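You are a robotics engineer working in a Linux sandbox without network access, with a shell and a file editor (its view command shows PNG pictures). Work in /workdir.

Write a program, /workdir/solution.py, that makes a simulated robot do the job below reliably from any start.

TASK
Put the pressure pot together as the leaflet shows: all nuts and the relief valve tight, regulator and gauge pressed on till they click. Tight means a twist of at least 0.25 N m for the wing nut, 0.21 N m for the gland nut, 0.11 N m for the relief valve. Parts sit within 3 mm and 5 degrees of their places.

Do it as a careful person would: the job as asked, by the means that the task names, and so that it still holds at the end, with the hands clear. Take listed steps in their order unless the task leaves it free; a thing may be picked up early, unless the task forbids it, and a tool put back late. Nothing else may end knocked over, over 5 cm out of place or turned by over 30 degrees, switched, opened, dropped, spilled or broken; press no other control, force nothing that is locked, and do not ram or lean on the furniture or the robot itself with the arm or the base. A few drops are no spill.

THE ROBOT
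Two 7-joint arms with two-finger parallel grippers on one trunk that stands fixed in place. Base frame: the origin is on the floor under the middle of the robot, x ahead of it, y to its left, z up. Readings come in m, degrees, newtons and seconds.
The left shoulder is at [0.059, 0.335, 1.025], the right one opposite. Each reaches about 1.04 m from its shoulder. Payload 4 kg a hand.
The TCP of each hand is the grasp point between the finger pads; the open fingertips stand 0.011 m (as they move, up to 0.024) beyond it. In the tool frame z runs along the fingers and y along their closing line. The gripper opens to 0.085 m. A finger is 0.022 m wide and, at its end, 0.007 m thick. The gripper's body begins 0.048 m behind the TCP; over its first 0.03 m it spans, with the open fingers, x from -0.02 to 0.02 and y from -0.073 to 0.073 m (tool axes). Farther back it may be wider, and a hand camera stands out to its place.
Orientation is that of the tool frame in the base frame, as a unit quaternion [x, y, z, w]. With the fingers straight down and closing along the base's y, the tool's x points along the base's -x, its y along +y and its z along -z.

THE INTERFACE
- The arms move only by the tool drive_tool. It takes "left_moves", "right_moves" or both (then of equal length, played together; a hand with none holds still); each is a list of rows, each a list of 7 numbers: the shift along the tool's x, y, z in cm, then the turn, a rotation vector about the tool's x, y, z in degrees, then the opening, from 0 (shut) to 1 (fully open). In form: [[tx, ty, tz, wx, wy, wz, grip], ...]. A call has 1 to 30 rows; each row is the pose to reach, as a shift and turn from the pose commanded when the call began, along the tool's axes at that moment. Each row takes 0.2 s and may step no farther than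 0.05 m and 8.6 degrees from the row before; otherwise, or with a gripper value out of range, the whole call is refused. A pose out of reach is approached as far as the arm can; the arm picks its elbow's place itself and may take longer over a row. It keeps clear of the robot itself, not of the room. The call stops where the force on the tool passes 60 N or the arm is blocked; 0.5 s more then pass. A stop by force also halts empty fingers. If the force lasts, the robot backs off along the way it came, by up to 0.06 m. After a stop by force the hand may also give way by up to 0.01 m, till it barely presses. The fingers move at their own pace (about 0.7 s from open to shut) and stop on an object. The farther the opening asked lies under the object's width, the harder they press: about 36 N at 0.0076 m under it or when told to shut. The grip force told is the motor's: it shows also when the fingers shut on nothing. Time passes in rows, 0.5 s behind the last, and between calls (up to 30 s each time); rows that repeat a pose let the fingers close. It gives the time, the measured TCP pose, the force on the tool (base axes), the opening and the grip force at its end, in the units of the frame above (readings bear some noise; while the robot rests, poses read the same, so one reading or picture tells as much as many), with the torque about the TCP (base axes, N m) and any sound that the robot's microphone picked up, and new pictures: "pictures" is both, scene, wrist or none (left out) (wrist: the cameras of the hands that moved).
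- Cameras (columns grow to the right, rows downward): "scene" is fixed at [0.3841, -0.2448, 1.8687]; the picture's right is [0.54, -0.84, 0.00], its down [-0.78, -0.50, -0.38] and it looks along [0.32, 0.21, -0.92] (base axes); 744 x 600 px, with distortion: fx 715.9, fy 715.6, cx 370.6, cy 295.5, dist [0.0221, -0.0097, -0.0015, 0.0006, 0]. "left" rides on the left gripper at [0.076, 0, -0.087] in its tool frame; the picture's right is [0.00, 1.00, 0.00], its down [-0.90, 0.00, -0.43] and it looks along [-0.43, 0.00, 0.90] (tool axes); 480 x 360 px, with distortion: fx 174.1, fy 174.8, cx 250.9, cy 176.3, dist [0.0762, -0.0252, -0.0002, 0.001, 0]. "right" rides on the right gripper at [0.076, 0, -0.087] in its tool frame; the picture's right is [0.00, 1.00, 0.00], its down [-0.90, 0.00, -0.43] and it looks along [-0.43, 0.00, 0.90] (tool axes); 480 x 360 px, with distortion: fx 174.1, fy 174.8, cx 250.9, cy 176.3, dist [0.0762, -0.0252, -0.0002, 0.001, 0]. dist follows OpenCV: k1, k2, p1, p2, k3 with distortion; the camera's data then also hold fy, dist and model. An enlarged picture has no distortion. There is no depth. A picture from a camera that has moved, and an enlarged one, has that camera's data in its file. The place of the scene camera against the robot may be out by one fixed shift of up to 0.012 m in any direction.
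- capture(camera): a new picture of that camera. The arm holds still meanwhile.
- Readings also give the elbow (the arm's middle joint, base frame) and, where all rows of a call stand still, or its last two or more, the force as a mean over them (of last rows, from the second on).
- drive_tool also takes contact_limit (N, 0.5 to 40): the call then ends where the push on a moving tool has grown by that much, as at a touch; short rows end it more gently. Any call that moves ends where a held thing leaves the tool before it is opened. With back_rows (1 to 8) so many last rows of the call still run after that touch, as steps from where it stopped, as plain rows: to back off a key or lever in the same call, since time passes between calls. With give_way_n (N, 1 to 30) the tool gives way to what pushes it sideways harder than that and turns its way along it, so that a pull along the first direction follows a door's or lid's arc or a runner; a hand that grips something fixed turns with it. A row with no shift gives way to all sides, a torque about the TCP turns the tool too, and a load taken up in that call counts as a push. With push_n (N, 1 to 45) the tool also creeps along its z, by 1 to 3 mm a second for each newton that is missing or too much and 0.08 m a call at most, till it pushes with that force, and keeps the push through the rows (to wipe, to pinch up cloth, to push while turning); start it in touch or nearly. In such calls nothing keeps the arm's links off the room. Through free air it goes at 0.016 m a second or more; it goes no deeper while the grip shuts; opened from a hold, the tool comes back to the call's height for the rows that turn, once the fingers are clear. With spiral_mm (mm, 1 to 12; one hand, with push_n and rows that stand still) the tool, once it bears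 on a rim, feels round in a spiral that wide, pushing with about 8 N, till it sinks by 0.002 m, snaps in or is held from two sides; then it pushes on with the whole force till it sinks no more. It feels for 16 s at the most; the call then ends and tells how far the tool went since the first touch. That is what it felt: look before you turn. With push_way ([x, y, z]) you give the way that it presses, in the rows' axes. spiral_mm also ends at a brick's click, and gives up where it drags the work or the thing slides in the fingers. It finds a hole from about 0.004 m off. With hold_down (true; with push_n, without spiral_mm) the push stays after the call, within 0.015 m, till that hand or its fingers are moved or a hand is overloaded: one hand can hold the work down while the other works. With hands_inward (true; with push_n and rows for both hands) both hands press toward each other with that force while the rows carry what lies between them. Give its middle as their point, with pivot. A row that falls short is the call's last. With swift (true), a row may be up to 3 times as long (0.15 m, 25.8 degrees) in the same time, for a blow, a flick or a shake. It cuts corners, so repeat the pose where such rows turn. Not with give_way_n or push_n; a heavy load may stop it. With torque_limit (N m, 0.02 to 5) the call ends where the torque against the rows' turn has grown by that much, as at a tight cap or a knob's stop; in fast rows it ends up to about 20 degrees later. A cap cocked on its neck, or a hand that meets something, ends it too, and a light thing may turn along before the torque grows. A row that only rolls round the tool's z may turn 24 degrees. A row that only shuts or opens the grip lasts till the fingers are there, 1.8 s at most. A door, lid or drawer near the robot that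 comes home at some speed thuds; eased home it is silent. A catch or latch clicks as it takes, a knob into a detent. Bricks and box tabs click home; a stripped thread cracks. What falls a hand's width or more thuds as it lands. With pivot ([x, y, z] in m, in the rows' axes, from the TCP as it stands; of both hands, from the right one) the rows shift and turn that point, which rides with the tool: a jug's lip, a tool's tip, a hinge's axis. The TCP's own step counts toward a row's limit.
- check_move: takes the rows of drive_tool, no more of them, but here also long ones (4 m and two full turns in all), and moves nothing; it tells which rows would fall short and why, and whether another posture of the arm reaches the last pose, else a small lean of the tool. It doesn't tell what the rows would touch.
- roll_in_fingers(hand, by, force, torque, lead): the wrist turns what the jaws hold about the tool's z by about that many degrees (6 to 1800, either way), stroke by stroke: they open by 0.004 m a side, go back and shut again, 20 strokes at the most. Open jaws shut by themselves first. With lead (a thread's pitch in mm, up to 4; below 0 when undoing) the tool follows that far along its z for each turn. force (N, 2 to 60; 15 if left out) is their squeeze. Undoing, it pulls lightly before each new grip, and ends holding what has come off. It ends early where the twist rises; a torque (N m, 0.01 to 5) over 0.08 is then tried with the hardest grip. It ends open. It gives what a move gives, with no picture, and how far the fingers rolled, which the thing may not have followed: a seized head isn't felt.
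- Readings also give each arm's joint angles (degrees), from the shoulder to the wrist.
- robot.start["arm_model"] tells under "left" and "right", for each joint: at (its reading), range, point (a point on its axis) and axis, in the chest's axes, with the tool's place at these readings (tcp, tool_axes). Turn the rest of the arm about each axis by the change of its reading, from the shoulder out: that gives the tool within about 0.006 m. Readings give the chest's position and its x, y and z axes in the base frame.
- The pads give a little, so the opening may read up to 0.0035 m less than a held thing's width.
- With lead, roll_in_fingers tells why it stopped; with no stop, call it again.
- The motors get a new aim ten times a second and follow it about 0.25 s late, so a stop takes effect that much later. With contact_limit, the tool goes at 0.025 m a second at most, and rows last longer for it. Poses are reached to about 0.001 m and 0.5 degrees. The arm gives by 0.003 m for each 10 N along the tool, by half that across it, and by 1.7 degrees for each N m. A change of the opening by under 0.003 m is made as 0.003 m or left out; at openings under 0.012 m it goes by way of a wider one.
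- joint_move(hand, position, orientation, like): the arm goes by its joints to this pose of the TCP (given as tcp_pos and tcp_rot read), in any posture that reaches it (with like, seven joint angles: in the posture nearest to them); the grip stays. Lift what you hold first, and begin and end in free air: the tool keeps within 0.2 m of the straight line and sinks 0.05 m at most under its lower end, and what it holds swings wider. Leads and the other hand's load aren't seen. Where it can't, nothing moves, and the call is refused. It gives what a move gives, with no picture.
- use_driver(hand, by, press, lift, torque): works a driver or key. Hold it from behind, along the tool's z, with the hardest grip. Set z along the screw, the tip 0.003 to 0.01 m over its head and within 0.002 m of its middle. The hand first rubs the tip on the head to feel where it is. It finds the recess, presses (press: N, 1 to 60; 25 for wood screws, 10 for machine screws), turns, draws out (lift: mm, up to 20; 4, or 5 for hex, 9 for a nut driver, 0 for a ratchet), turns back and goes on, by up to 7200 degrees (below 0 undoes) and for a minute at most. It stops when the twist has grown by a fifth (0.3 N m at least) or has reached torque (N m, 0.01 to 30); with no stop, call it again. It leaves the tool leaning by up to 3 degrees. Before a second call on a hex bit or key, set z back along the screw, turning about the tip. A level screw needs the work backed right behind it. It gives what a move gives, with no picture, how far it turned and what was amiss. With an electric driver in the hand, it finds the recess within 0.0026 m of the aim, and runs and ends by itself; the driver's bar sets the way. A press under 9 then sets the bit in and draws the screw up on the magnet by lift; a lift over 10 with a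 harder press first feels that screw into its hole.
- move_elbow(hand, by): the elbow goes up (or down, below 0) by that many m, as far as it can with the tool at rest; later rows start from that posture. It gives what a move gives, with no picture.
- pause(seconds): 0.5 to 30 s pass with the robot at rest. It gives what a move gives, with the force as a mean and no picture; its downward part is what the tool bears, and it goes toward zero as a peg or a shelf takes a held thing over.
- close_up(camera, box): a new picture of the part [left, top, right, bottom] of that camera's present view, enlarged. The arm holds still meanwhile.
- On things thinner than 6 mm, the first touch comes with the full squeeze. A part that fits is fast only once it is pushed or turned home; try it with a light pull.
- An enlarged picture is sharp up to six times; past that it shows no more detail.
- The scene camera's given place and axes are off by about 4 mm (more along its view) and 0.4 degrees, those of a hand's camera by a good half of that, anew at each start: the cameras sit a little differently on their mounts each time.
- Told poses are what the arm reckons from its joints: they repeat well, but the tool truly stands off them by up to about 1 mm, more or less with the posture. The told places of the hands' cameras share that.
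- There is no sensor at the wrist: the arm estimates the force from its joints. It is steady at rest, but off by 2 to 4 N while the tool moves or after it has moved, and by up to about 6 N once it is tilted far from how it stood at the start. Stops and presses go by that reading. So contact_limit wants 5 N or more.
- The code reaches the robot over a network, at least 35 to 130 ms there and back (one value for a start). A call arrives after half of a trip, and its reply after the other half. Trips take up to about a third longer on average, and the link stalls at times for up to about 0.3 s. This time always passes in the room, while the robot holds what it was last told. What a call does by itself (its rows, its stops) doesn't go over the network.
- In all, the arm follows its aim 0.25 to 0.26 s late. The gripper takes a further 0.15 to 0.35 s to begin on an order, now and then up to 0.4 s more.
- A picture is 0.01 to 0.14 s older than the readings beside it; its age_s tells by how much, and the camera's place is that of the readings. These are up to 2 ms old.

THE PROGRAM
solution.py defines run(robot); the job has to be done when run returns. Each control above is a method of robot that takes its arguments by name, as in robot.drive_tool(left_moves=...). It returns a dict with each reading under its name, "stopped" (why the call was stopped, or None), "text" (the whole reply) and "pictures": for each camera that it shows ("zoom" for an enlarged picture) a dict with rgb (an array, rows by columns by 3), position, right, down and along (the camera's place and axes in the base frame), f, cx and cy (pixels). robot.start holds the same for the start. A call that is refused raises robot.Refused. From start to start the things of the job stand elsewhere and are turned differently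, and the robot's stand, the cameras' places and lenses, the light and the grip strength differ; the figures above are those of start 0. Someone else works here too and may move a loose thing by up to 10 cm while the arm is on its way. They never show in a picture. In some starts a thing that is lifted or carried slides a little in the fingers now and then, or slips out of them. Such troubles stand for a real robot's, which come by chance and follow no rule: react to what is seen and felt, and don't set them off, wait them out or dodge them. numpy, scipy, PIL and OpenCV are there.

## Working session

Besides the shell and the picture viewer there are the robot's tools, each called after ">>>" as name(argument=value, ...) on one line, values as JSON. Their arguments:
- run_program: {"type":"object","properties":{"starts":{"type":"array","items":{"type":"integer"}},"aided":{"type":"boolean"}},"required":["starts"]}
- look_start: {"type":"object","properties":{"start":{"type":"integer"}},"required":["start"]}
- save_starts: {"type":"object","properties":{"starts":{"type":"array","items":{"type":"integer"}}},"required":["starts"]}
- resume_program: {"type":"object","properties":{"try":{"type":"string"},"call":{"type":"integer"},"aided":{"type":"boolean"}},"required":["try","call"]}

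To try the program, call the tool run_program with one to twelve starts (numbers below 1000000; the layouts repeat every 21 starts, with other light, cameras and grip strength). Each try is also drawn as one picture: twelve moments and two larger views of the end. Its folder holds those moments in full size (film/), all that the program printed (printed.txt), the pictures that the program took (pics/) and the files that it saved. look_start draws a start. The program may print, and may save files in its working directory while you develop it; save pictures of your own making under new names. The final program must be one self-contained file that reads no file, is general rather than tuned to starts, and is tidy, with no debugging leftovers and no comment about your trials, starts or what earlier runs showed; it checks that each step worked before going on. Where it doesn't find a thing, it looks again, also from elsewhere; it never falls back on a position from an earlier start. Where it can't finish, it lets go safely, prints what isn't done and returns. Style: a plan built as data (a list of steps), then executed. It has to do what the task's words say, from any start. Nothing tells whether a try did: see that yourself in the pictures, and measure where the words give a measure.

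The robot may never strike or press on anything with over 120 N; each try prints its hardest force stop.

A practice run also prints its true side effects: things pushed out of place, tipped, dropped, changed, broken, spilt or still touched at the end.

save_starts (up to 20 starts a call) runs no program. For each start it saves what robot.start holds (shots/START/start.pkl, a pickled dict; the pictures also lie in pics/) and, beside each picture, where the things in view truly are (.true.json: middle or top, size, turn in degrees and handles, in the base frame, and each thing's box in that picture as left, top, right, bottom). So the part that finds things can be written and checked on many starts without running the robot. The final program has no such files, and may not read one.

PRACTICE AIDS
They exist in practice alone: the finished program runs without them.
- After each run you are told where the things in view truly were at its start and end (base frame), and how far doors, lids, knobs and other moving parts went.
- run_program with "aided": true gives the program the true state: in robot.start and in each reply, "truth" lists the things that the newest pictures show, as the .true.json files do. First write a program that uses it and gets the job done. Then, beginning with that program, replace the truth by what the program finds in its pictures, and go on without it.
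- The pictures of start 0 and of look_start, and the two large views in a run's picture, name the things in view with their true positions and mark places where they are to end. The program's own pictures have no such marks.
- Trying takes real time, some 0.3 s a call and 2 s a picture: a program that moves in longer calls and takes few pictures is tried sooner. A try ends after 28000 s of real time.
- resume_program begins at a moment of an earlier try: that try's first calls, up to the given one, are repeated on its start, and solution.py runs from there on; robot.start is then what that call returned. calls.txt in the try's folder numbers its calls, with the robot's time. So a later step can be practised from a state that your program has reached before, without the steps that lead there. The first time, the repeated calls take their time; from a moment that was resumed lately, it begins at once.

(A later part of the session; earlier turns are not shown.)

```bash
cd /workdir && cat src/50_plan.py && sed -n 325,520p src/75_job.py && cat src/80_run.py
```

```text
# ---------------------------------------------------------------- the plan

@dataclass(frozen=True)
class Grip:
    """How a part is taken. Lengths are in mm."""
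    width: float                 # between the pads
    tips: float                  # the fingertips' height above the part's underside
    waist: float                 # the height at which it is taken when it leans or lies
    room: float = 5              # beside each pad on the way down
    squeeze: float = 99          # how far under its width the fingers are told to go
    wall: float = 0              # the radius of the wall, for a ring or a cup that is taken by it
    yaws: tuple = None           # the tool's headings on the part that suit; any if None
    leans: tuple = (0, 10, 20, 30, 40, 50)
    asides: tuple = (0,)         # how far off the pads' middle it may be held


@dataclass(frozen=True)
class Thread:
    pitch: float                 # mm
    stroke: float                # degrees
    step: float                  # degrees between two looks, near the end
    swing: float                 # mm: how wide the fingers open to go back
    free: float                  # the turns that it takes at least
    most: float                  # and at most, till it is tight
    winged: bool = False         # once it is tight, wings force the fingers apart; else the fingers slip on it


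@dataclass(frozen=True)
class Step:
    """One part to fit. Lengths are in mm in the pot's frame, heights those of the part's underside."""
    kind: str
    way: str                     # the Job method that fits it
    at: tuple                    # where it sits
    mouth: float                 # the height at which it meets what guides it
    short: float = 0             # how far above its seat it is let go, or comes to rest by itself
    keyed: bool = False          # whether it has to face as the pot does
    thread: Thread = None


GRIPS = {
    "liner": Grip(3, 73, 84, room=12, wall=60),
    "gasket": Grip(10.5, -1, 2, room=7, squeeze=6, wall=71),
    "lid": Grip(26, 8, 18),
    "washer": Grip(22, -1.5, 2, squeeze=4, leans=(0, 10, 20), asides=(0, 6, -6)),
    "wing nut": Grip(17, 3.5, 7, yaws=(90, 270), leans=(0,)),
    "tube": Grip(12, 130, 141, room=7),
    "gland nut": Grip(31, 4, 8, leans=(0,)),
    "valve": Grip(20, 12, 14, leans=(0,)),
    "regulator": Grip(30, 22, 47, yaws=(60, 75, 90, 105, 120, 240, 255, 270, 285, 300)),
    "gauge": Grip(41, 22, 28),
}
ACROSS_WINGS = Grip(37, 8, 13, yaws=(0, 10, 20, 160, 170, 180, 190, 200, 340, 350))      # for a wing nut that lies
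WING_THREAD = Thread(pitch=1.25, stroke=180, step=15, swing=46, free=6.0, most=8.2, winged=True)
GLAND_THREAD = Thread(pitch=1.5, stroke=180, step=20, swing=38, free=2.75, most=4.4)
VALVE_THREAD = Thread(pitch=1.5, stroke=90, step=30, swing=26, free=3.75, most=5.3)
SAFE_TWIST = 0.45                # N m: more than any thread needs
SEATED = 3.2 * MM                # a part that is seen no higher than this over its seat is down on it

PLAN = [
    Step("liner", "drop_in", (0, 0, 5), mouth=102, short=25),
    Step("gasket", "lay_round", (0, 0, 100), mouth=104, short=2.8),
    Step("lid", "set_down", (0, 0, LID_SEAT), mouth=125.5, keyed=True),
    *[Step("washer", "drop_in", (*at, 110), mouth=125.5, short=2.5) for at in STUDS],
    *[Step("wing nut", "screw_on", (*at, 113.6), mouth=125.5, short=8.6, thread=WING_THREAD) for at in STUDS],
    Step("tube", "set_down", (0, 0, 16), mouth=138),
    Step("gland nut", "screw_on", (0, 0, 131), mouth=168, short=4.6, thread=GLAND_THREAD),
    Step("valve", "screw_on", (*VALVE_PORT, 118), mouth=127.5, short=6, thread=VALVE_THREAD),
    Step("gauge", "press_on", (*GAUGE_PORT, 118), mouth=131, short=2, keyed=True),
    Step("regulator", "press_on", (*REGULATOR_PORT, 118), mouth=131, short=2, keyed=True),
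]

            touching = np.sqrt(0.0664 ** 2 - FINGERTIPS @ FINGERTIPS + corner ** 2) - corner
            poses.append(middle.shifted(toward(angle) * (touching - 0.012 * max(1 - angle / 90, 0) ** 2)))
        hand.go(hand.aim.shifted(UP * 0.03))
        hand.opening = 0
        self.travel(hand, poses[0], z=hand.aim.p[2])
        if hand.drive(poses[1:22], held=True):
            hand.drive(poses[22:] + [middle.shifted((poses[-1].p - middle.p) * 0.8)], held=True)

    def lay_on(self, work, beyond, finish=None):
        part = work.part
        if not part.seat:
            self.put_on(work, beyond)
            self.let_go(work)
            if finish:
                finish(work)
        height = self.inspect(work)
        if height > 4 * MM:
            part.pose, part.seat = self.bench.place_of(part).shifted(UP * height), None
            raise Trouble(f"the {part.kind} doesn't lie flat")

    def drop_in(self, work):
        self.lay_on(work, 0)

    def lay_round(self, work):
        self.lay_on(work, 0, self.run_round)

    def set_down(self, work):
        self.lay_on(work, 3 * MM)

    def pot_follows(self, hand, axis, degrees):
        """Whether the pot has followed a part's turn by so many degrees about that axis."""
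        before, shape = self.pot.pose, self.pot.shape
        view = self.look(hand, outline(shape, before, 0.03), self.pot)
        give = (hand.pose.p - hand.aim.p) * [1, 1, 0]
        guess = likeliest([view], shape, [before.swung(turn(UP, -angle), axis).shifted(share * give)
                                        for angle in np.arange(0, min(degrees, 40) + 5, 0.7) for share in (0, 1)])
        seen = fit([view], shape, guess, (0.002, 0.002, 0.0002, 0, 0, 0.02), reach=3 * MM)
        unturned = fit([view], shape, before, (0.002, 0.002, 0.0002, 0, 0, 0), reach=3 * MM)
        if seen.quality < max(CLEAR, unturned.quality + 0.04) or wrap(before.yaw - seen.pose.yaw) < 2.5:
            return False
        self.pot.pose = seen.pose
        return True

    def tighten(self, work, free, most):
        """Turns a part down in strokes, lets go and inspects it. After `free` turns it goes on in short steps till
        the pot turns along or the wings force the fingers apart, or, slipping on a round part, for `most` turns."""
        hand, thread, gap = work.hand, work.step.thread, work.hand.gap
        axis, yaw = self.bench.place_of(work.part).p, self.pot.pose.yaw
        free, most, gone, wary, followed = 360 * free, 360 * most, 0.0, 0.0, False
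        try:
            while gone < most and not (work.fast or followed):
                if work.stroke < 3:
                    hand.set_fingers(thread.swing * MM)
                    hand.twist(axis, -thread.stroke)
                    hand.set_fingers(0)
                    work.stroke += thread.stroke
                    if hand.gap < (GRIPS[work.step.kind].width - 3.5) * MM:
                        raise Trouble(f"the fingers didn't close on the {work.step.kind}")
                running, gap = wary <= gone < free - 1, min(gap, hand.gap)
                asked = min(work.stroke, free - gone if running else thread.step)
                angle = hand.twist(axis, asked, thread.pitch * MM, **({"torque_limit": SAFE_TWIST} if running else {}))
                gone, work.stroke = gone + max(angle, 5), work.stroke - angle
                wary = wary if angle == asked else gone + 60
                if gone < wary or not running:
                    work.fast, followed = thread.winged and hand.gap > gap + 1 * MM, self.pot_follows(hand, axis, angle)
            work.fast = work.fast or not (thread.winged or followed)
        finally:
            self.let_go(work)
        height = self.inspect(work)
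        work.fast = work.fast or wrap(yaw - self.pot.pose.yaw) > 2
        return height

    def is_on(self, work):
        """Whether a part has been put on. One that was lost from sight may have been found there again, and held."""
        step, part = work.step, work.part
        if work.hand and part.pose and not part.seat:
            seat = Pose.upright(np.array(step.at) * MM, part.pose.yaw - self.pot.pose.yaw)
            off = self.pot.pose.inverse()(part.pose.p) - seat.p
            if flat(off) < 2.5 * MM and (work.fast or off[2] < (step.short - 2.5) * MM):
                part.seat = seat
        return part.seat is not None

    def screw_on(self, work):
        thread = work.step.thread
        if self.is_on(work):
            height = self.inspect(work)
        else:
            self.put_on(work)
            work.stroke = thread.stroke
            height = self.tighten(work, thread.free, thread.most)
        for _ in range(2):
            if work.fast and height < SEATED:
                break
            lag = wrap(work.part.seat.yaw + 90 - work.grasp.yaw, 180) * thread.winged
            work.grasp = work.grasp.swung(turn(UP, lag), work.part.seat.p)
            work.stroke, work.fast = work.stroke + lag, False
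            self.grip_again(work)
            height = self.tighten(work, 0, max(height, 0) / MM / thread.pitch + 2)
        if not (work.fast and height < SEATED):
            raise Trouble(f"the {work.step.kind} doesn't come tight")

    @staticmethod
    def push(hand, give):
        """Pushes straight down, harder and harder, till a click or till the tool has sunk by `give`."""
        start = hand.aim
        for depth in np.arange(0.008, 0.045, 0.006):
            going = hand.drive([start.shifted(-UP * depth)], held=True, contact_limit=40)
            clicked, sunk = hand.heard_click, start.p[2] - hand.pose.p[2]
            if clicked or not going or sunk > give:
                break
        hand.drive([start.shifted(-UP * sunk)], held=True)
        return clicked

    def push_on_top(self, work):
        hand, shape = work.hand, work.part.shape
        hand.opening = 2 * shape.solids[np.argmax(shape.solids[:, 4]), 2] - 0.008
        top = self.bench.place_of(work.part).p + UP * (shape.height + tip_length(hand.opening))
        tool = Pose(top, tool_axes(swing_and_twist(hand.aim.R)[1]))
        self.travel(hand, tool.shifted(UP * 0.015))
        hand.touch(tool.shifted(-UP * 0.002))
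        work.fast = self.push(hand, 0.006) or work.fast

    def press_on(self, work):
        """Sets the part on its pin, turns it to face right, since the click locks it, and presses it home."""
        part = work.part
        if not self.is_on(work):
            self.put_on(work)
            self.let_go(work)
        pushed = False
        for _ in range(6):
            height, askew = self.inspect(work), part.seat.yaw
            if work.fast and height < SEATED:
                return
            if pushed and abs(askew) < 3:
                self.push_on_top(work)
                continue
            self.grip_again(work)
            if abs(askew) > 1.5:
                work.hand.twist(self.bench.place_of(part).p, askew)
                part.seat = part.seat.spun(-askew)
            if abs(askew) < 5:
                work.fast, pushed = self.push(work.hand, 0.006), True
            self.let_go(work)
        raise Trouble(f"the {work.step.kind} doesn't click")

    def do(self, step):
        loose = [part for part in self.bench.parts if part.kind == step.kind and not part.seat]
        work = Work(step, min(loose, key=lambda part: flat(part.pose.p - self.pot.pose.p)))
        self.persist(lambda: getattr(self, step.way)(work))
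        if step.kind == "lid":
            self.pot.kind = "closed pot"
            self.calibrate_all()


def run(robot):
    job, undone = Job(robot), list(PLAN)
    try:
        job.prepare()
        while undone:
            job.do(undone[0])
            undone.pop(0)
    except Trouble as trouble:
        print(f"giving up: {trouble}")
    job.clear_hands()
    print("not done: " + ", ".join(step.kind for step in undone) if undone else "the pressure pot is put together")
```

>>> run_program(starts=[192,193,194,195,196,197,198,199,200,201,202,203], aided=false)

```text
start 192: the program ran to its end; ended at 1498 s after 586 calls; force stops 0; side effects: none; picture: runs/046_start192/film.png
truly, at the start (base frame, m): pressure pot middle [0.68, 0.002, 0.803], turned -86.0 degrees; pot liner middle [0.784, -0.181, 0.787], turned -91.0 degrees; lid gasket middle [0.773, -0.396, 0.754], turned -89.0 degrees; pot lid middle [0.773, 0.281, 0.757], turned -106.0 degrees; pick-up tube middle [0.587, 0.424, 0.824], turned -93.0 degrees; clamp washer middle [0.581, -0.189, 0.758], turned -85.0 degrees; clamp washer middle [0.587, -0.254, 0.758], turned -85.0 degrees; clamp washer middle [0.592, -0.319, 0.758], turned -85.0 degrees; wing nut middle [0.636, -0.185, 0.758], turned -85.0 degrees; wing nut middle [0.642, -0.249, 0.758], turned -85.0 degrees; wing nut middle [0.647, -0.314, 0.758], turned -85.0 degrees; gland nut middle [0.584, 0.361, 0.756], turned -93.0 degrees; relief valve middle [0.581, 0.309, 0.766], turned -93.0 degrees; air regulator middle [0.579, 0.261, 0.777], turned -93.0 degrees; air gauge middle [0.575, 0.194, 0.766], turned -93.0 degrees; nut board middle [0.615, -0.252, 0.748], turned -85.0 degrees
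truly, at the end (base frame, m): pressure pot middle [0.557, 0.079, 0.803], turned -85.0 degrees; pot liner middle [0.557, 0.081, 0.792], turned -82.0 degrees; lid gasket middle [0.773, -0.396, 0.754], turned -89.0 degrees; pot lid middle [0.773, 0.281, 0.757], turned -106.0 degrees; pick-up tube middle [0.589, 0.442, 0.824], turned -94.0 degrees; clamp washer middle [0.581, -0.189, 0.758], turned -85.0 degrees; clamp washer middle [0.587, -0.254, 0.758], turned -85.0 degrees; clamp washer middle [0.592, -0.319, 0.758], turned -85.0 degrees; wing nut middle [0.636, -0.185, 0.758], turned -85.0 degrees; wing nut middle [0.642, -0.249, 0.758], turned -85.0 degrees; wing nut middle [0.647, -0.314, 0.758], turned -85.0 degrees; gland nut middle [0.585, 0.379, 0.756], turned -94.0 degrees; relief valve middle [0.581, 0.327, 0.766], turned -93.0 degrees; air regulator middle [0.578, 0.279, 0.777], turned -94.0 degrees; air gauge middle [0.574, 0.212, 0.766], turned -94.0 degrees; fittings block middle [0.581, 0.322, 0.762], turned -94.0 degrees
trouble: the liner slipped out of the fingers
trouble: there is no room to take the liner
trouble: the fingers didn't close on the liner
trouble: can't find the liner
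trouble: there is no room to take the liner
trouble: can't find the liner
giving up: can't find the liner
not done: liner, gasket, lid, washer, washer, washer, wing nut, wing nut, wing nut, tube, gland nut, valve, gauge, regulator

start 193: the program ran to its end; ended at 1715 s after 1025 calls; force stops 0; side effects: none; picture: runs/046_start193/film.png
truly, at the start (base frame, m): pressure pot middle [0.679, -0.015, 0.803], turned -84.0 degrees; pot liner middle [0.783, -0.222, 0.787], turned -90.0 degrees; lid gasket middle [0.793, -0.406, 0.754], turned -92.0 degrees; pot lid middle [0.768, 0.297, 0.757], turned -83.0 degrees; pick-up tube middle [0.542, 0.419, 0.824], turned -81.0 degrees; clamp washer middle [0.587, -0.198, 0.758], turned -91.0 degrees; clamp washer middle [0.586, -0.263, 0.758], turned -91.0 degrees; clamp washer middle [0.586, -0.328, 0.758], turned -91.0 degrees; wing nut middle [0.642, -0.198, 0.758], turned -91.0 degrees; wing nut middle [0.641, -0.263, 0.758], turned -91.0 degrees; wing nut middle [0.641, -0.328, 0.758], turned -91.0 degrees; gland nut middle [0.552, 0.357, 0.756], turned -81.0 degrees; relief valve middle [0.56, 0.306, 0.766], turned -81.0 degrees; air regulator middle [0.567, 0.258, 0.777], turned -81.0 degrees; air gauge middle [0.577, 0.192, 0.766], turned -81.0 degrees; fittings block middle [0.56, 0.301, 0.762], turned -81.0 degrees
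truly, at the end (base frame, m): pressure pot middle [0.573, -0.002, 0.803], turned -107.0 degrees; pot liner middle [0.572, -0.002, 0.792], turned -150.0 degrees; lid gasket middle [0.573, -0.002, 0.842], turned -34.0 degrees; pot lid middle [0.573, -0.002, 0.861], turned -108.0 degrees; pick-up tube middle [0.573, -0.002, 0.832], turned -130.0 degrees; clamp washer middle [0.653, -0.027, 0.852], turned -93.0 degrees; clamp washer middle [0.555, 0.079, 0.852], turned -92.0 degrees; clamp washer middle [0.512, -0.058, 0.852], turned -78.0 degrees; wing nut middle [0.653, -0.027, 0.864], turned 168.0 degrees; wing nut middle [0.555, 0.079, 0.864], turned -100.0 degrees; wing nut middle [0.512, -0.058, 0.864], turned -145.0 degrees; gland nut middle [0.573, -0.002, 0.878], turned -3.0 degrees; relief valve middle [0.53, 0.012, 0.876], turned -24.0 degrees; air regulator middle [0.61, 0.033, 0.887], turned -107.0 degrees; air gauge middle [0.585, -0.045, 0.876], turned -108.0 degrees; fittings block middle [0.56, 0.301, 0.762], turned -81.0 degrees
the pressure pot is put together

start 194: the program ran to its end; ended at 1657 s after 1026 calls; force stops 0; side effects: none; picture: runs/046_start194/film.png
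truly, at the start (base frame, m): pressure pot middle [0.672, -0.011, 0.803], turned -89.0 degrees; pot liner middle [0.763, -0.197, 0.787], turned -95.0 degrees; lid gasket middle [0.779, -0.389, 0.754], turned -94.0 degrees; pot lid middle [0.826, 0.274, 0.757], turned -88.0 degrees; pick-up tube middle [0.637, 0.436, 0.824], turned -98.0 degrees; clamp washer middle [0.58, -0.198, 0.758], turned -94.0 degrees; clamp washer middle [0.576, -0.263, 0.758], turned -94.0 degrees; clamp washer middle [0.571, -0.328, 0.758], turned -94.0 degrees; wing nut middle [0.635, -0.202, 0.758], turned -94.0 degrees; wing nut middle [0.631, -0.267, 0.758], turned -94.0 degrees; wing nut middle [0.626, -0.332, 0.758], turned -94.0 degrees; gland nut middle [0.628, 0.373, 0.756], turned -98.0 degrees; relief valve middle [0.621, 0.322, 0.766], turned -98.0 degrees; air regulator middle [0.614, 0.274, 0.777], turned -98.0 degrees; air gauge middle [0.604, 0.208, 0.766], turned -98.0 degrees; nut board middle [0.604, -0.265, 0.748], turned -94.0 degrees
truly, at the end (base frame, m): pressure pot middle [0.571, -0.025, 0.803], turned -141.0 degrees; pot liner middle [0.571, -0.025, 0.792], turned -53.0 degrees; lid gasket middle [0.57, -0.024, 0.842], turned -85.0 degrees; pot lid middle [0.571, -0.025, 0.861], turned -141.0 degrees; pick-up tube middle [0.571, -0.024, 0.832], turned -164.0 degrees; clamp washer middle [0.624, -0.09, 0.852], turned -126.0 degrees; clamp washer middle [0.601, 0.053, 0.852], turned 96.0 degrees; clamp washer middle [0.49, -0.038, 0.852], turned -121.0 degrees; wing nut middle [0.624, -0.089, 0.864], turned 118.0 degrees; wing nut middle [0.6, 0.053, 0.864], turned -94.0 degrees; wing nut middle [0.489, -0.038, 0.864], turned -140.0 degrees; gland nut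 middle [0.571, -0.025, 0.878], turned -126.0 degrees; relief valve middle [0.542, 0.011, 0.876], turned -134.0 degrees; air regulator middle [0.621, -0.015, 0.887], turned -140.0 degrees; air gauge middle [0.557, -0.067, 0.876], turned -141.0 degrees; fittings block middle [0.62, 0.317, 0.762], turned -98.0 degrees
trouble: the lid doesn't go on
the pressure pot is put together

start 195: the program ran to its end; ended at 1744 s after 1069 calls; force stops 0; side effects: none; picture: runs/046_start195/film.png
truly, at the start (base frame, m): pressure pot middle [0.692, -0.007, 0.803], turned -92.0 degrees; pot liner middle [0.755, -0.208, 0.787], turned -79.0 degrees; lid gasket middle [0.768, -0.389, 0.754], turned -99.0 degrees; pot lid middle [0.775, 0.247, 0.757], turned -69.0 degrees; pick-up tube middle [0.564, 0.419, 0.824], turned -82.0 degrees; clamp washer middle [0.527, -0.22, 0.758], turned -84.0 degrees; clamp washer middle [0.534, -0.284, 0.758], turned -84.0 degrees; clamp washer middle [0.54, -0.349, 0.758], turned -84.0 degrees; wing nut middle [0.582, -0.214, 0.758], turned -84.0 degrees; wing nut middle [0.588, -0.279, 0.758], turned -84.0 degrees; wing nut middle [0.595, -0.344, 0.758], turned -84.0 degrees; gland nut middle [0.573, 0.357, 0.756], turned -82.0 degrees; relief valve middle [0.58, 0.305, 0.766], turned -82.0 degrees; air regulator middle [0.587, 0.257, 0.777], turned -82.0 degrees; air gauge middle [0.597, 0.191, 0.766], turned -82.0 degrees; nut board middle [0.561, -0.282, 0.748], turned -84.0 degrees
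truly, at the end (base frame, m): pressure pot middle [0.559, -0.015, 0.803], turned -124.0 degrees; pot liner middle [0.559, -0.016, 0.792], turned -37.0 degrees; lid gasket middle [0.558, -0.015, 0.842], turned 159.0 degrees; pot lid middle [0.559, -0.015, 0.861], turned -124.0 degrees; pick-up tube middle [0.559, -0.015, 0.832], turned -146.0 degrees; clamp washer middle [0.628, -0.062, 0.852], turned -107.0 degrees; clamp washer middle [0.564, 0.068, 0.852], turned -68.0 degrees; clamp washer middle [0.484, -0.052, 0.852], turned -86.0 degrees; wing nut middle [0.628, -0.061, 0.864], turned 157.0 degrees; wing nut middle [0.564, 0.068, 0.864], turned -105.0 degrees; wing nut middle [0.484, -0.052, 0.864], turned 46.0 degrees; gland nut middle [0.559, -0.015, 0.878], turned -20.0 degrees; relief valve middle [0.521, 0.011, 0.876], turned -41.0 degrees; air regulator middle [0.603, 0.009, 0.887], turned -123.0 degrees; air gauge middle [0.557, -0.06, 0.876], turned -124.0 degrees; fittings block middle [0.581, 0.3, 0.762], turned -82.0 degrees
trouble: the gasket slipped out of the fingers
the pressure pot is put together

start 196: the program ran to its end; ended at 1649 s after 989 calls; force stops 0; side effects: none; picture: runs/046_start196/film.png
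truly, at the start (base frame, m): pressure pot middle [0.755, 0.026, 0.803], turned -98.0 degrees; pot liner middle [0.746, -0.209, 0.787], turned -91.0 degrees; lid gasket middle [0.766, -0.397, 0.754], turned -107.0 degrees; pot lid middle [0.78, 0.272, 0.757], turned -95.0 degrees; pick-up tube middle [0.613, 0.431, 0.824], turned -97.0 degrees; clamp washer middle [0.552, -0.163, 0.758], turned -99.0 degrees; clamp washer middle [0.542, -0.228, 0.758], turned -99.0 degrees; clamp washer middle [0.531, -0.292, 0.758], turned -99.0 degrees; wing nut middle [0.607, -0.172, 0.758], turned -99.0 degrees; wing nut middle [0.596, -0.237, 0.758], turned -99.0 degrees; wing nut middle [0.585, -0.301, 0.758], turned -99.0 degrees; gland nut middle [0.605, 0.369, 0.756], turned -97.0 degrees; relief valve middle [0.598, 0.317, 0.766], turned -97.0 degrees; air regulator middle [0.592, 0.269, 0.777], turned -97.0 degrees; air gauge middle [0.583, 0.203, 0.766], turned -97.0 degrees; fittings block middle [0.597, 0.312, 0.762], turned -97.0 degrees
truly, at the end (base frame, m): pressure pot middle [0.567, 0.002, 0.803], turned -146.0 degrees; pot liner middle [0.566, 0.004, 0.792], turned -144.0 degrees; lid gasket middle [0.566, 0.003, 0.842], turned -133.0 degrees; pot lid middle [0.567, 0.002, 0.861], turned -146.0 degrees; pick-up tube middle [0.567, 0.002, 0.832], turned -168.0 degrees; clamp washer middle [0.614, -0.066, 0.852], turned -154.0 degrees; clamp washer middle [0.603, 0.077, 0.852], turned -108.0 degrees; clamp washer middle [0.484, -0.004, 0.852], turned -113.0 degrees; wing nut middle [0.613, -0.066, 0.864], turned 138.0 degrees; wing nut middle [0.603, 0.077, 0.864], turned -92.0 degrees; wing nut middle [0.484, -0.004, 0.864], turned -126.0 degrees; gland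 nut middle [0.567, 0.002, 0.878], turned -130.0 degrees; relief valve middle [0.541, 0.041, 0.876], turned -138.0 degrees; air regulator middle [0.617, 0.007, 0.887], turned -145.0 degrees; air gauge middle [0.549, -0.039, 0.876], turned -147.0 degrees; fittings block middle [0.597, 0.312, 0.762], turned -97.0 degrees
trouble: the wing nut isn't where it was
trouble: there is no room to take the wing nut
the pressure pot is put together

start 197: the program ran to its end; ended at 1658 s after 999 calls; force stops 0; side effects: none; picture: runs/046_start197/film.png
truly, at the start (base frame, m): pressure pot middle [0.743, -0.023, 0.803], turned -87.0 degrees; pot liner middle [0.768, -0.204, 0.787], turned -87.0 degrees; lid gasket middle [0.787, -0.411, 0.754], turned -67.0 degrees; pot lid middle [0.747, 0.299, 0.757], turned -93.0 degrees; pick-up tube middle [0.579, 0.296, 0.824], turned -92.0 degrees; clamp washer middle [0.527, -0.168, 0.758], turned -88.0 degrees; clamp washer middle [0.529, -0.233, 0.758], turned -88.0 degrees; clamp washer middle [0.531, -0.298, 0.758], turned -88.0 degrees; wing nut middle [0.582, -0.166, 0.758], turned -88.0 degrees; wing nut middle [0.584, -0.231, 0.758], turned -88.0 degrees; wing nut middle [0.586, -0.296, 0.758], turned -88.0 degrees; gland nut middle [0.576, 0.233, 0.756], turned -92.0 degrees; relief valve middle [0.574, 0.181, 0.766], turned -92.0 degrees; air regulator middle [0.572, 0.132, 0.777], turned -92.0 degrees; air gauge middle [0.569, 0.066, 0.766], turned -92.0 degrees; fittings block middle [0.574, 0.176, 0.762], turned -92.0 degrees
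truly, at the end (base frame, m): pressure pot middle [0.656, -0.039, 0.803], turned -128.0 degrees; pot liner middle [0.656, -0.039, 0.792], turned -51.0 degrees; lid gasket middle [0.655, -0.038, 0.842], turned -105.0 degrees; pot lid middle [0.657, -0.039, 0.861], turned -128.0 degrees; pick-up tube middle [0.657, -0.039, 0.832], turned -145.0 degrees; clamp washer middle [0.722, -0.09, 0.852], turned -20.0 degrees; clamp washer middle [0.667, 0.043, 0.852], turned 64.0 degrees; clamp washer middle [0.58, -0.07, 0.852], turned -112.0 degrees; wing nut middle [0.722, -0.089, 0.864], turned 131.0 degrees; wing nut middle [0.667, 0.044, 0.864], turned -88.0 degrees; wing nut middle [0.579, -0.07, 0.864], turned -148.0 degrees; gland nut middle [0.657, -0.039, 0.878], turned -20.0 degrees; relief valve middle [0.62, -0.011, 0.876], turned -40.0 degrees; air regulator middle [0.703, -0.019, 0.887], turned -127.0 degrees; air gauge middle [0.652, -0.084, 0.876], turned -128.0 degrees; nut board middle [0.557, -0.232, 0.748], turned -88.0 degrees
the pressure pot is put together

start 198: the program ran to its end; ended at 1548 s after 937 calls; force stops 0; side effects: none; picture: runs/046_start198/film.png
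truly, at the start (base frame, m): pressure pot middle [0.694, -0.022, 0.803], turned -97.0 degrees; pot liner middle [0.809, -0.222, 0.787], turned -91.0 degrees; lid gasket middle [0.773, -0.397, 0.754], turned -96.0 degrees; pot lid middle [0.77, 0.244, 0.757], turned -91.0 degrees; pick-up tube middle [0.569, 0.377, 0.824], turned -87.0 degrees; clamp washer middle [0.579, -0.189, 0.758], turned -102.0 degrees; clamp washer middle [0.566, -0.253, 0.758], turned -102.0 degrees; clamp washer middle [0.553, -0.316, 0.758], turned -102.0 degrees; wing nut middle [0.633, -0.2, 0.758], turned -102.0 degrees; wing nut middle [0.62, -0.264, 0.758], turned -102.0 degrees; wing nut middle [0.607, -0.327, 0.758], turned -102.0 degrees; gland nut middle [0.573, 0.314, 0.756], turned -87.0 degrees; relief valve middle [0.576, 0.262, 0.766], turned -87.0 degrees; air regulator middle [0.578, 0.214, 0.777], turned -87.0 degrees; air gauge middle [0.582, 0.148, 0.766], turned -87.0 degrees; fittings block middle [0.576, 0.257, 0.762], turned -87.0 degrees
truly, at the end (base frame, m): pressure pot middle [0.56, 0.014, 0.803], turned -144.0 degrees; pot liner middle [0.561, 0.015, 0.792], turned -148.0 degrees; lid gasket middle [0.56, 0.015, 0.842], turned -137.0 degrees; pot lid middle [0.561, 0.015, 0.861], turned -144.0 degrees; pick-up tube middle [0.561, 0.015, 0.832], turned -141.0 degrees; clamp washer middle [0.609, -0.054, 0.852], turned -139.0 degrees; clamp washer middle [0.594, 0.09, 0.852], turned 96.0 degrees; clamp washer middle [0.478, 0.006, 0.852], turned -136.0 degrees; wing nut middle [0.609, -0.053, 0.864], turned 120.0 degrees; wing nut middle [0.594, 0.09, 0.864], turned -83.0 degrees; wing nut middle [0.478, 0.006, 0.864], turned -125.0 degrees; gland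 nut middle [0.561, 0.015, 0.878], turned -30.0 degrees; relief valve middle [0.534, 0.052, 0.876], turned -66.0 degrees; air regulator middle [0.611, 0.021, 0.887], turned -143.0 degrees; air gauge middle [0.544, -0.027, 0.876], turned -145.0 degrees; fittings block middle [0.576, 0.257, 0.762], turned -87.0 degrees
the pressure pot is put together

start 199: the program ran to its end; ended at 1572 s after 953 calls; force stops 0; side effects: none; picture: runs/046_start199/film.png
truly, at the start (base frame, m): pressure pot middle [0.753, 0.031, 0.803], turned -83.0 degrees; pot liner middle [0.754, -0.217, 0.787], turned -90.0 degrees; lid gasket middle [0.797, -0.394, 0.754], turned -94.0 degrees; pot lid middle [0.763, 0.289, 0.757], turned -91.0 degrees; pick-up tube middle [0.546, 0.333, 0.824], turned -91.0 degrees; clamp washer middle [0.577, -0.196, 0.758], turned -88.0 degrees; clamp washer middle [0.58, -0.261, 0.758], turned -88.0 degrees; clamp washer middle [0.582, -0.326, 0.758], turned -88.0 degrees; wing nut middle [0.632, -0.194, 0.758], turned -88.0 degrees; wing nut middle [0.635, -0.259, 0.758], turned -88.0 degrees; wing nut middle [0.637, -0.324, 0.758], turned -88.0 degrees; gland nut middle [0.544, 0.27, 0.756], turned -91.0 degrees; relief valve middle [0.543, 0.218, 0.766], turned -91.0 degrees; air regulator middle [0.542, 0.169, 0.777], turned -91.0 degrees; air gauge middle [0.54, 0.103, 0.766], turned -91.0 degrees; fittings block middle [0.543, 0.213, 0.762], turned -91.0 degrees
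truly, at the end (base frame, m): pressure pot middle [0.567, -0.018, 0.803], turned -128.0 degrees; pot liner middle [0.566, -0.019, 0.792], turned -67.0 degrees; lid gasket middle [0.566, -0.019, 0.842], turned -57.0 degrees; pot lid middle [0.568, -0.019, 0.861], turned -128.0 degrees; pick-up tube middle [0.567, -0.019, 0.832], turned -144.0 degrees; clamp washer middle [0.633, -0.069, 0.852], turned -128.0 degrees; clamp washer middle [0.579, 0.064, 0.852], turned -113.0 degrees; clamp washer middle [0.49, -0.05, 0.852], turned -111.0 degrees; wing nut middle [0.632, -0.069, 0.864], turned 143.0 degrees; wing nut middle [0.578, 0.064, 0.864], turned -100.0 degrees; wing nut middle [0.49, -0.05, 0.864], turned 35.0 degrees; gland nut middle [0.568, -0.019, 0.878], turned -17.0 degrees; relief valve middle [0.531, 0.01, 0.876], turned -39.0 degrees; air regulator middle [0.614, 0.002, 0.887], turned -127.0 degrees; air gauge middle [0.563, -0.063, 0.876], turned -129.0 degrees; fittings block middle [0.543, 0.213, 0.762], turned -91.0 degrees
the pressure pot is put together

start 200: the program ran to its end; ended at 1600 s after 976 calls; force stops 0; side effects: none; picture: runs/046_start200/film.png
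truly, at the start (base frame, m): pressure pot middle [0.674, -0.008, 0.803], turned -81.0 degrees; pot liner middle [0.768, -0.219, 0.787], turned -93.0 degrees; lid gasket middle [0.77, -0.38, 0.754], turned -90.0 degrees; pot lid middle [0.771, 0.297, 0.757], turned -67.0 degrees; pick-up tube middle [0.567, 0.395, 0.824], turned -94.0 degrees; clamp washer middle [0.579, -0.218, 0.758], turned -85.0 degrees; clamp washer middle [0.584, -0.282, 0.758], turned -85.0 degrees; clamp washer middle [0.589, -0.347, 0.758], turned -85.0 degrees; wing nut middle [0.634, -0.213, 0.758], turned -85.0 degrees; wing nut middle [0.639, -0.278, 0.758], turned -85.0 degrees; wing nut middle [0.644, -0.343, 0.758], turned -85.0 degrees; gland nut middle [0.563, 0.332, 0.756], turned -94.0 degrees; relief valve middle [0.56, 0.28, 0.766], turned -94.0 degrees; air regulator middle [0.557, 0.232, 0.777], turned -94.0 degrees; air gauge middle [0.552, 0.165, 0.766], turned -94.0 degrees; fittings block middle [0.56, 0.275, 0.762], turned -94.0 degrees
truly, at the end (base frame, m): pressure pot middle [0.582, -0.03, 0.803], turned -122.0 degrees; pot liner middle [0.581, -0.03, 0.792], turned -53.0 degrees; lid gasket middle [0.581, -0.029, 0.842], turned -77.0 degrees; pot lid middle [0.582, -0.03, 0.861], turned -123.0 degrees; pick-up tube middle [0.582, -0.03, 0.832], turned -141.0 degrees; clamp washer middle [0.651, -0.075, 0.852], turned -122.0 degrees; clamp washer middle [0.585, 0.053, 0.852], turned -73.0 degrees; clamp washer middle [0.508, -0.068, 0.852], turned -109.0 degrees; wing nut middle [0.652, -0.074, 0.864], turned 157.0 degrees; wing nut middle [0.585, 0.053, 0.864], turned 39.0 degrees; wing nut middle [0.508, -0.068, 0.864], turned 0.0 degrees; gland nut middle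 [0.582, -0.03, 0.878], turned -119.0 degrees; relief valve middle [0.543, -0.005, 0.876], turned -111.0 degrees; air regulator middle [0.626, -0.006, 0.887], turned -122.0 degrees; air gauge middle [0.582, -0.075, 0.876], turned -123.0 degrees; fittings block middle [0.56, 0.275, 0.762], turned -94.0 degrees
trouble: the wing nut isn't where it was
the pressure pot is put together

start 201: the program ran to its end; ended at 1765 s after 1116 calls; force stops 0; side effects: none; picture: runs/046_start201/film.png
truly, at the start (base frame, m): pressure pot middle [0.744, -0.01, 0.803], turned -76.0 degrees; pot liner middle [0.716, -0.213, 0.787], turned -100.0 degrees; lid gasket middle [0.764, -0.394, 0.754], turned -80.0 degrees; pot lid middle [0.768, 0.259, 0.757], turned -86.0 degrees; pick-up tube middle [0.554, 0.366, 0.824], turned -92.0 degrees; clamp washer middle [0.528, -0.219, 0.758], turned -84.0 degrees; clamp washer middle [0.536, -0.284, 0.758], turned -84.0 degrees; clamp washer middle [0.543, -0.349, 0.758], turned -84.0 degrees; wing nut middle [0.583, -0.213, 0.758], turned -84.0 degrees; wing nut middle [0.59, -0.278, 0.758], turned -84.0 degrees; wing nut middle [0.598, -0.342, 0.758], turned -84.0 degrees; gland nut middle [0.552, 0.303, 0.756], turned -92.0 degrees; relief valve middle [0.551, 0.251, 0.766], turned -92.0 degrees; air regulator middle [0.549, 0.203, 0.777], turned -92.0 degrees; air gauge middle [0.547, 0.136, 0.766], turned -92.0 degrees; nut board middle [0.563, -0.281, 0.748], turned -84.0 degrees
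truly, at the end (base frame, m): pressure pot middle [0.558, -0.015, 0.803], turned -101.0 degrees; pot liner middle [0.558, -0.015, 0.792], turned -71.0 degrees; lid gasket middle [0.557, -0.015, 0.842], turned -41.0 degrees; pot lid middle [0.558, -0.014, 0.861], turned -101.0 degrees; pick-up tube middle [0.558, -0.014, 0.832], turned -132.0 degrees; clamp washer middle [0.64, -0.031, 0.852], turned -97.0 degrees; clamp washer middle [0.531, 0.064, 0.852], turned 125.0 degrees; clamp washer middle [0.504, -0.077, 0.852], turned -80.0 degrees; wing nut middle [0.639, -0.03, 0.864], turned 160.0 degrees; wing nut middle [0.531, 0.064, 0.864], turned -58.0 degrees; wing nut middle [0.504, -0.078, 0.864], turned 48.0 degrees; gland nut middle [0.558, -0.014, 0.878], turned -11.0 degrees; relief valve middle [0.513, -0.005, 0.876], turned -13.0 degrees; air regulator middle [0.59, 0.025, 0.887], turned -100.0 degrees; air gauge middle [0.575, -0.056, 0.876], turned -102.0 degrees; fittings block middle [0.55, 0.246, 0.762], turned -92.0 degrees
trouble: the liner isn't where it was
trouble: the washer slid in the fingers
the pressure pot is put together

start 202: the program ran to its end; ended at 1560 s after 958 calls; force stops 0; side effects: none; picture: runs/046_start202/film.png
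truly, at the start (base frame, m): pressure pot middle [0.748, -0.004, 0.803], turned -84.0 degrees; pot liner middle [0.784, -0.206, 0.787], turned -117.0 degrees; lid gasket middle [0.722, -0.424, 0.754], turned -92.0 degrees; pot lid middle [0.762, 0.254, 0.757], turned -94.0 degrees; pick-up tube middle [0.575, 0.328, 0.824], turned -93.0 degrees; clamp washer middle [0.542, -0.183, 0.758], turned -92.0 degrees; clamp washer middle [0.539, -0.248, 0.758], turned -92.0 degrees; clamp washer middle [0.537, -0.313, 0.758], turned -92.0 degrees; wing nut middle [0.597, -0.186, 0.758], turned -92.0 degrees; wing nut middle [0.594, -0.251, 0.758], turned -92.0 degrees; wing nut middle [0.591, -0.316, 0.758], turned -92.0 degrees; gland nut middle [0.572, 0.265, 0.756], turned -93.0 degrees; relief valve middle [0.569, 0.213, 0.766], turned -93.0 degrees; air regulator middle [0.567, 0.165, 0.777], turned -93.0 degrees; air gauge middle [0.564, 0.098, 0.766], turned -93.0 degrees; nut board middle [0.567, -0.249, 0.748], turned -92.0 degrees
truly, at the end (base frame, m): pressure pot middle [0.566, -0.031, 0.803], turned -119.0 degrees; pot liner middle [0.566, -0.032, 0.792], turned -56.0 degrees; lid gasket middle [0.566, -0.03, 0.842], turned -91.0 degrees; pot lid middle [0.566, -0.031, 0.861], turned -119.0 degrees; pick-up tube middle [0.567, -0.031, 0.832], turned -137.0 degrees; clamp washer middle [0.639, -0.072, 0.852], turned -122.0 degrees; clamp washer middle [0.566, 0.052, 0.852], turned -103.0 degrees; clamp washer middle [0.495, -0.073, 0.852], turned -96.0 degrees; wing nut middle [0.639, -0.071, 0.864], turned -16.0 degrees; wing nut middle [0.565, 0.052, 0.864], turned -136.0 degrees; wing nut middle [0.495, -0.074, 0.864], turned -160.0 degrees; gland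 nut middle [0.566, -0.031, 0.878], turned -10.0 degrees; relief valve middle [0.526, -0.009, 0.876], turned -32.0 degrees; air regulator middle [0.609, -0.004, 0.887], turned -118.0 degrees; air gauge middle [0.569, -0.076, 0.876], turned -120.0 degrees; fittings block middle [0.569, 0.208, 0.762], turned -93.0 degrees
the pressure pot is put together

start 203: the program ran to its end; ended at 1686 s after 972 calls; force stops 0; side effects: none; picture: runs/046_start203/film.png
truly, at the start (base frame, m): pressure pot middle [0.761, 0.02, 0.803], turned -77.0 degrees; pot liner middle [0.796, -0.203, 0.787], turned -115.0 degrees; lid gasket middle [0.761, -0.416, 0.754], turned -108.0 degrees; pot lid middle [0.766, 0.27, 0.757], turned -73.0 degrees; pick-up tube middle [0.587, 0.42, 0.824], turned -93.0 degrees; clamp washer middle [0.554, -0.191, 0.758], turned -94.0 degrees; clamp washer middle [0.549, -0.256, 0.758], turned -94.0 degrees; clamp washer middle [0.544, -0.321, 0.758], turned -94.0 degrees; wing nut middle [0.609, -0.196, 0.758], turned -94.0 degrees; wing nut middle [0.604, -0.26, 0.758], turned -94.0 degrees; wing nut middle [0.599, -0.325, 0.758], turned -94.0 degrees; gland nut middle [0.583, 0.357, 0.756], turned -93.0 degrees; relief valve middle [0.58, 0.305, 0.766], turned -93.0 degrees; air regulator middle [0.578, 0.256, 0.777], turned -93.0 degrees; air gauge middle [0.574, 0.19, 0.766], turned -93.0 degrees; fittings block middle [0.58, 0.3, 0.762], turned -93.0 degrees
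truly, at the end (base frame, m): pressure pot middle [0.555, -0.02, 0.803], turned -110.0 degrees; pot liner middle [0.556, -0.02, 0.792], turned -139.0 degrees; lid gasket middle [0.554, -0.02, 0.842], turned -98.0 degrees; pot lid middle [0.555, -0.019, 0.861], turned -110.0 degrees; pick-up tube middle [0.555, -0.02, 0.832], turned -158.0 degrees; clamp washer middle [0.633, -0.048, 0.852], turned -111.0 degrees; clamp washer middle [0.541, 0.063, 0.852], turned -96.0 degrees; clamp washer middle [0.492, -0.073, 0.852], turned -101.0 degrees; wing nut middle [0.633, -0.048, 0.864], turned 150.0 degrees; wing nut middle [0.541, 0.062, 0.864], turned -96.0 degrees; wing nut middle [0.492, -0.073, 0.864], turned -149.0 degrees; gland nut middle [0.555, -0.019, 0.878], turned -121.0 degrees; relief valve middle [0.512, -0.003, 0.876], turned -98.0 degrees; air regulator middle [0.593, 0.014, 0.887], turned -109.0 degrees; air gauge middle [0.565, -0.063, 0.876], turned -110.0 degrees; fittings block middle [0.58, 0.3, 0.762], turned -93.0 degrees
the pressure pot is put together
```

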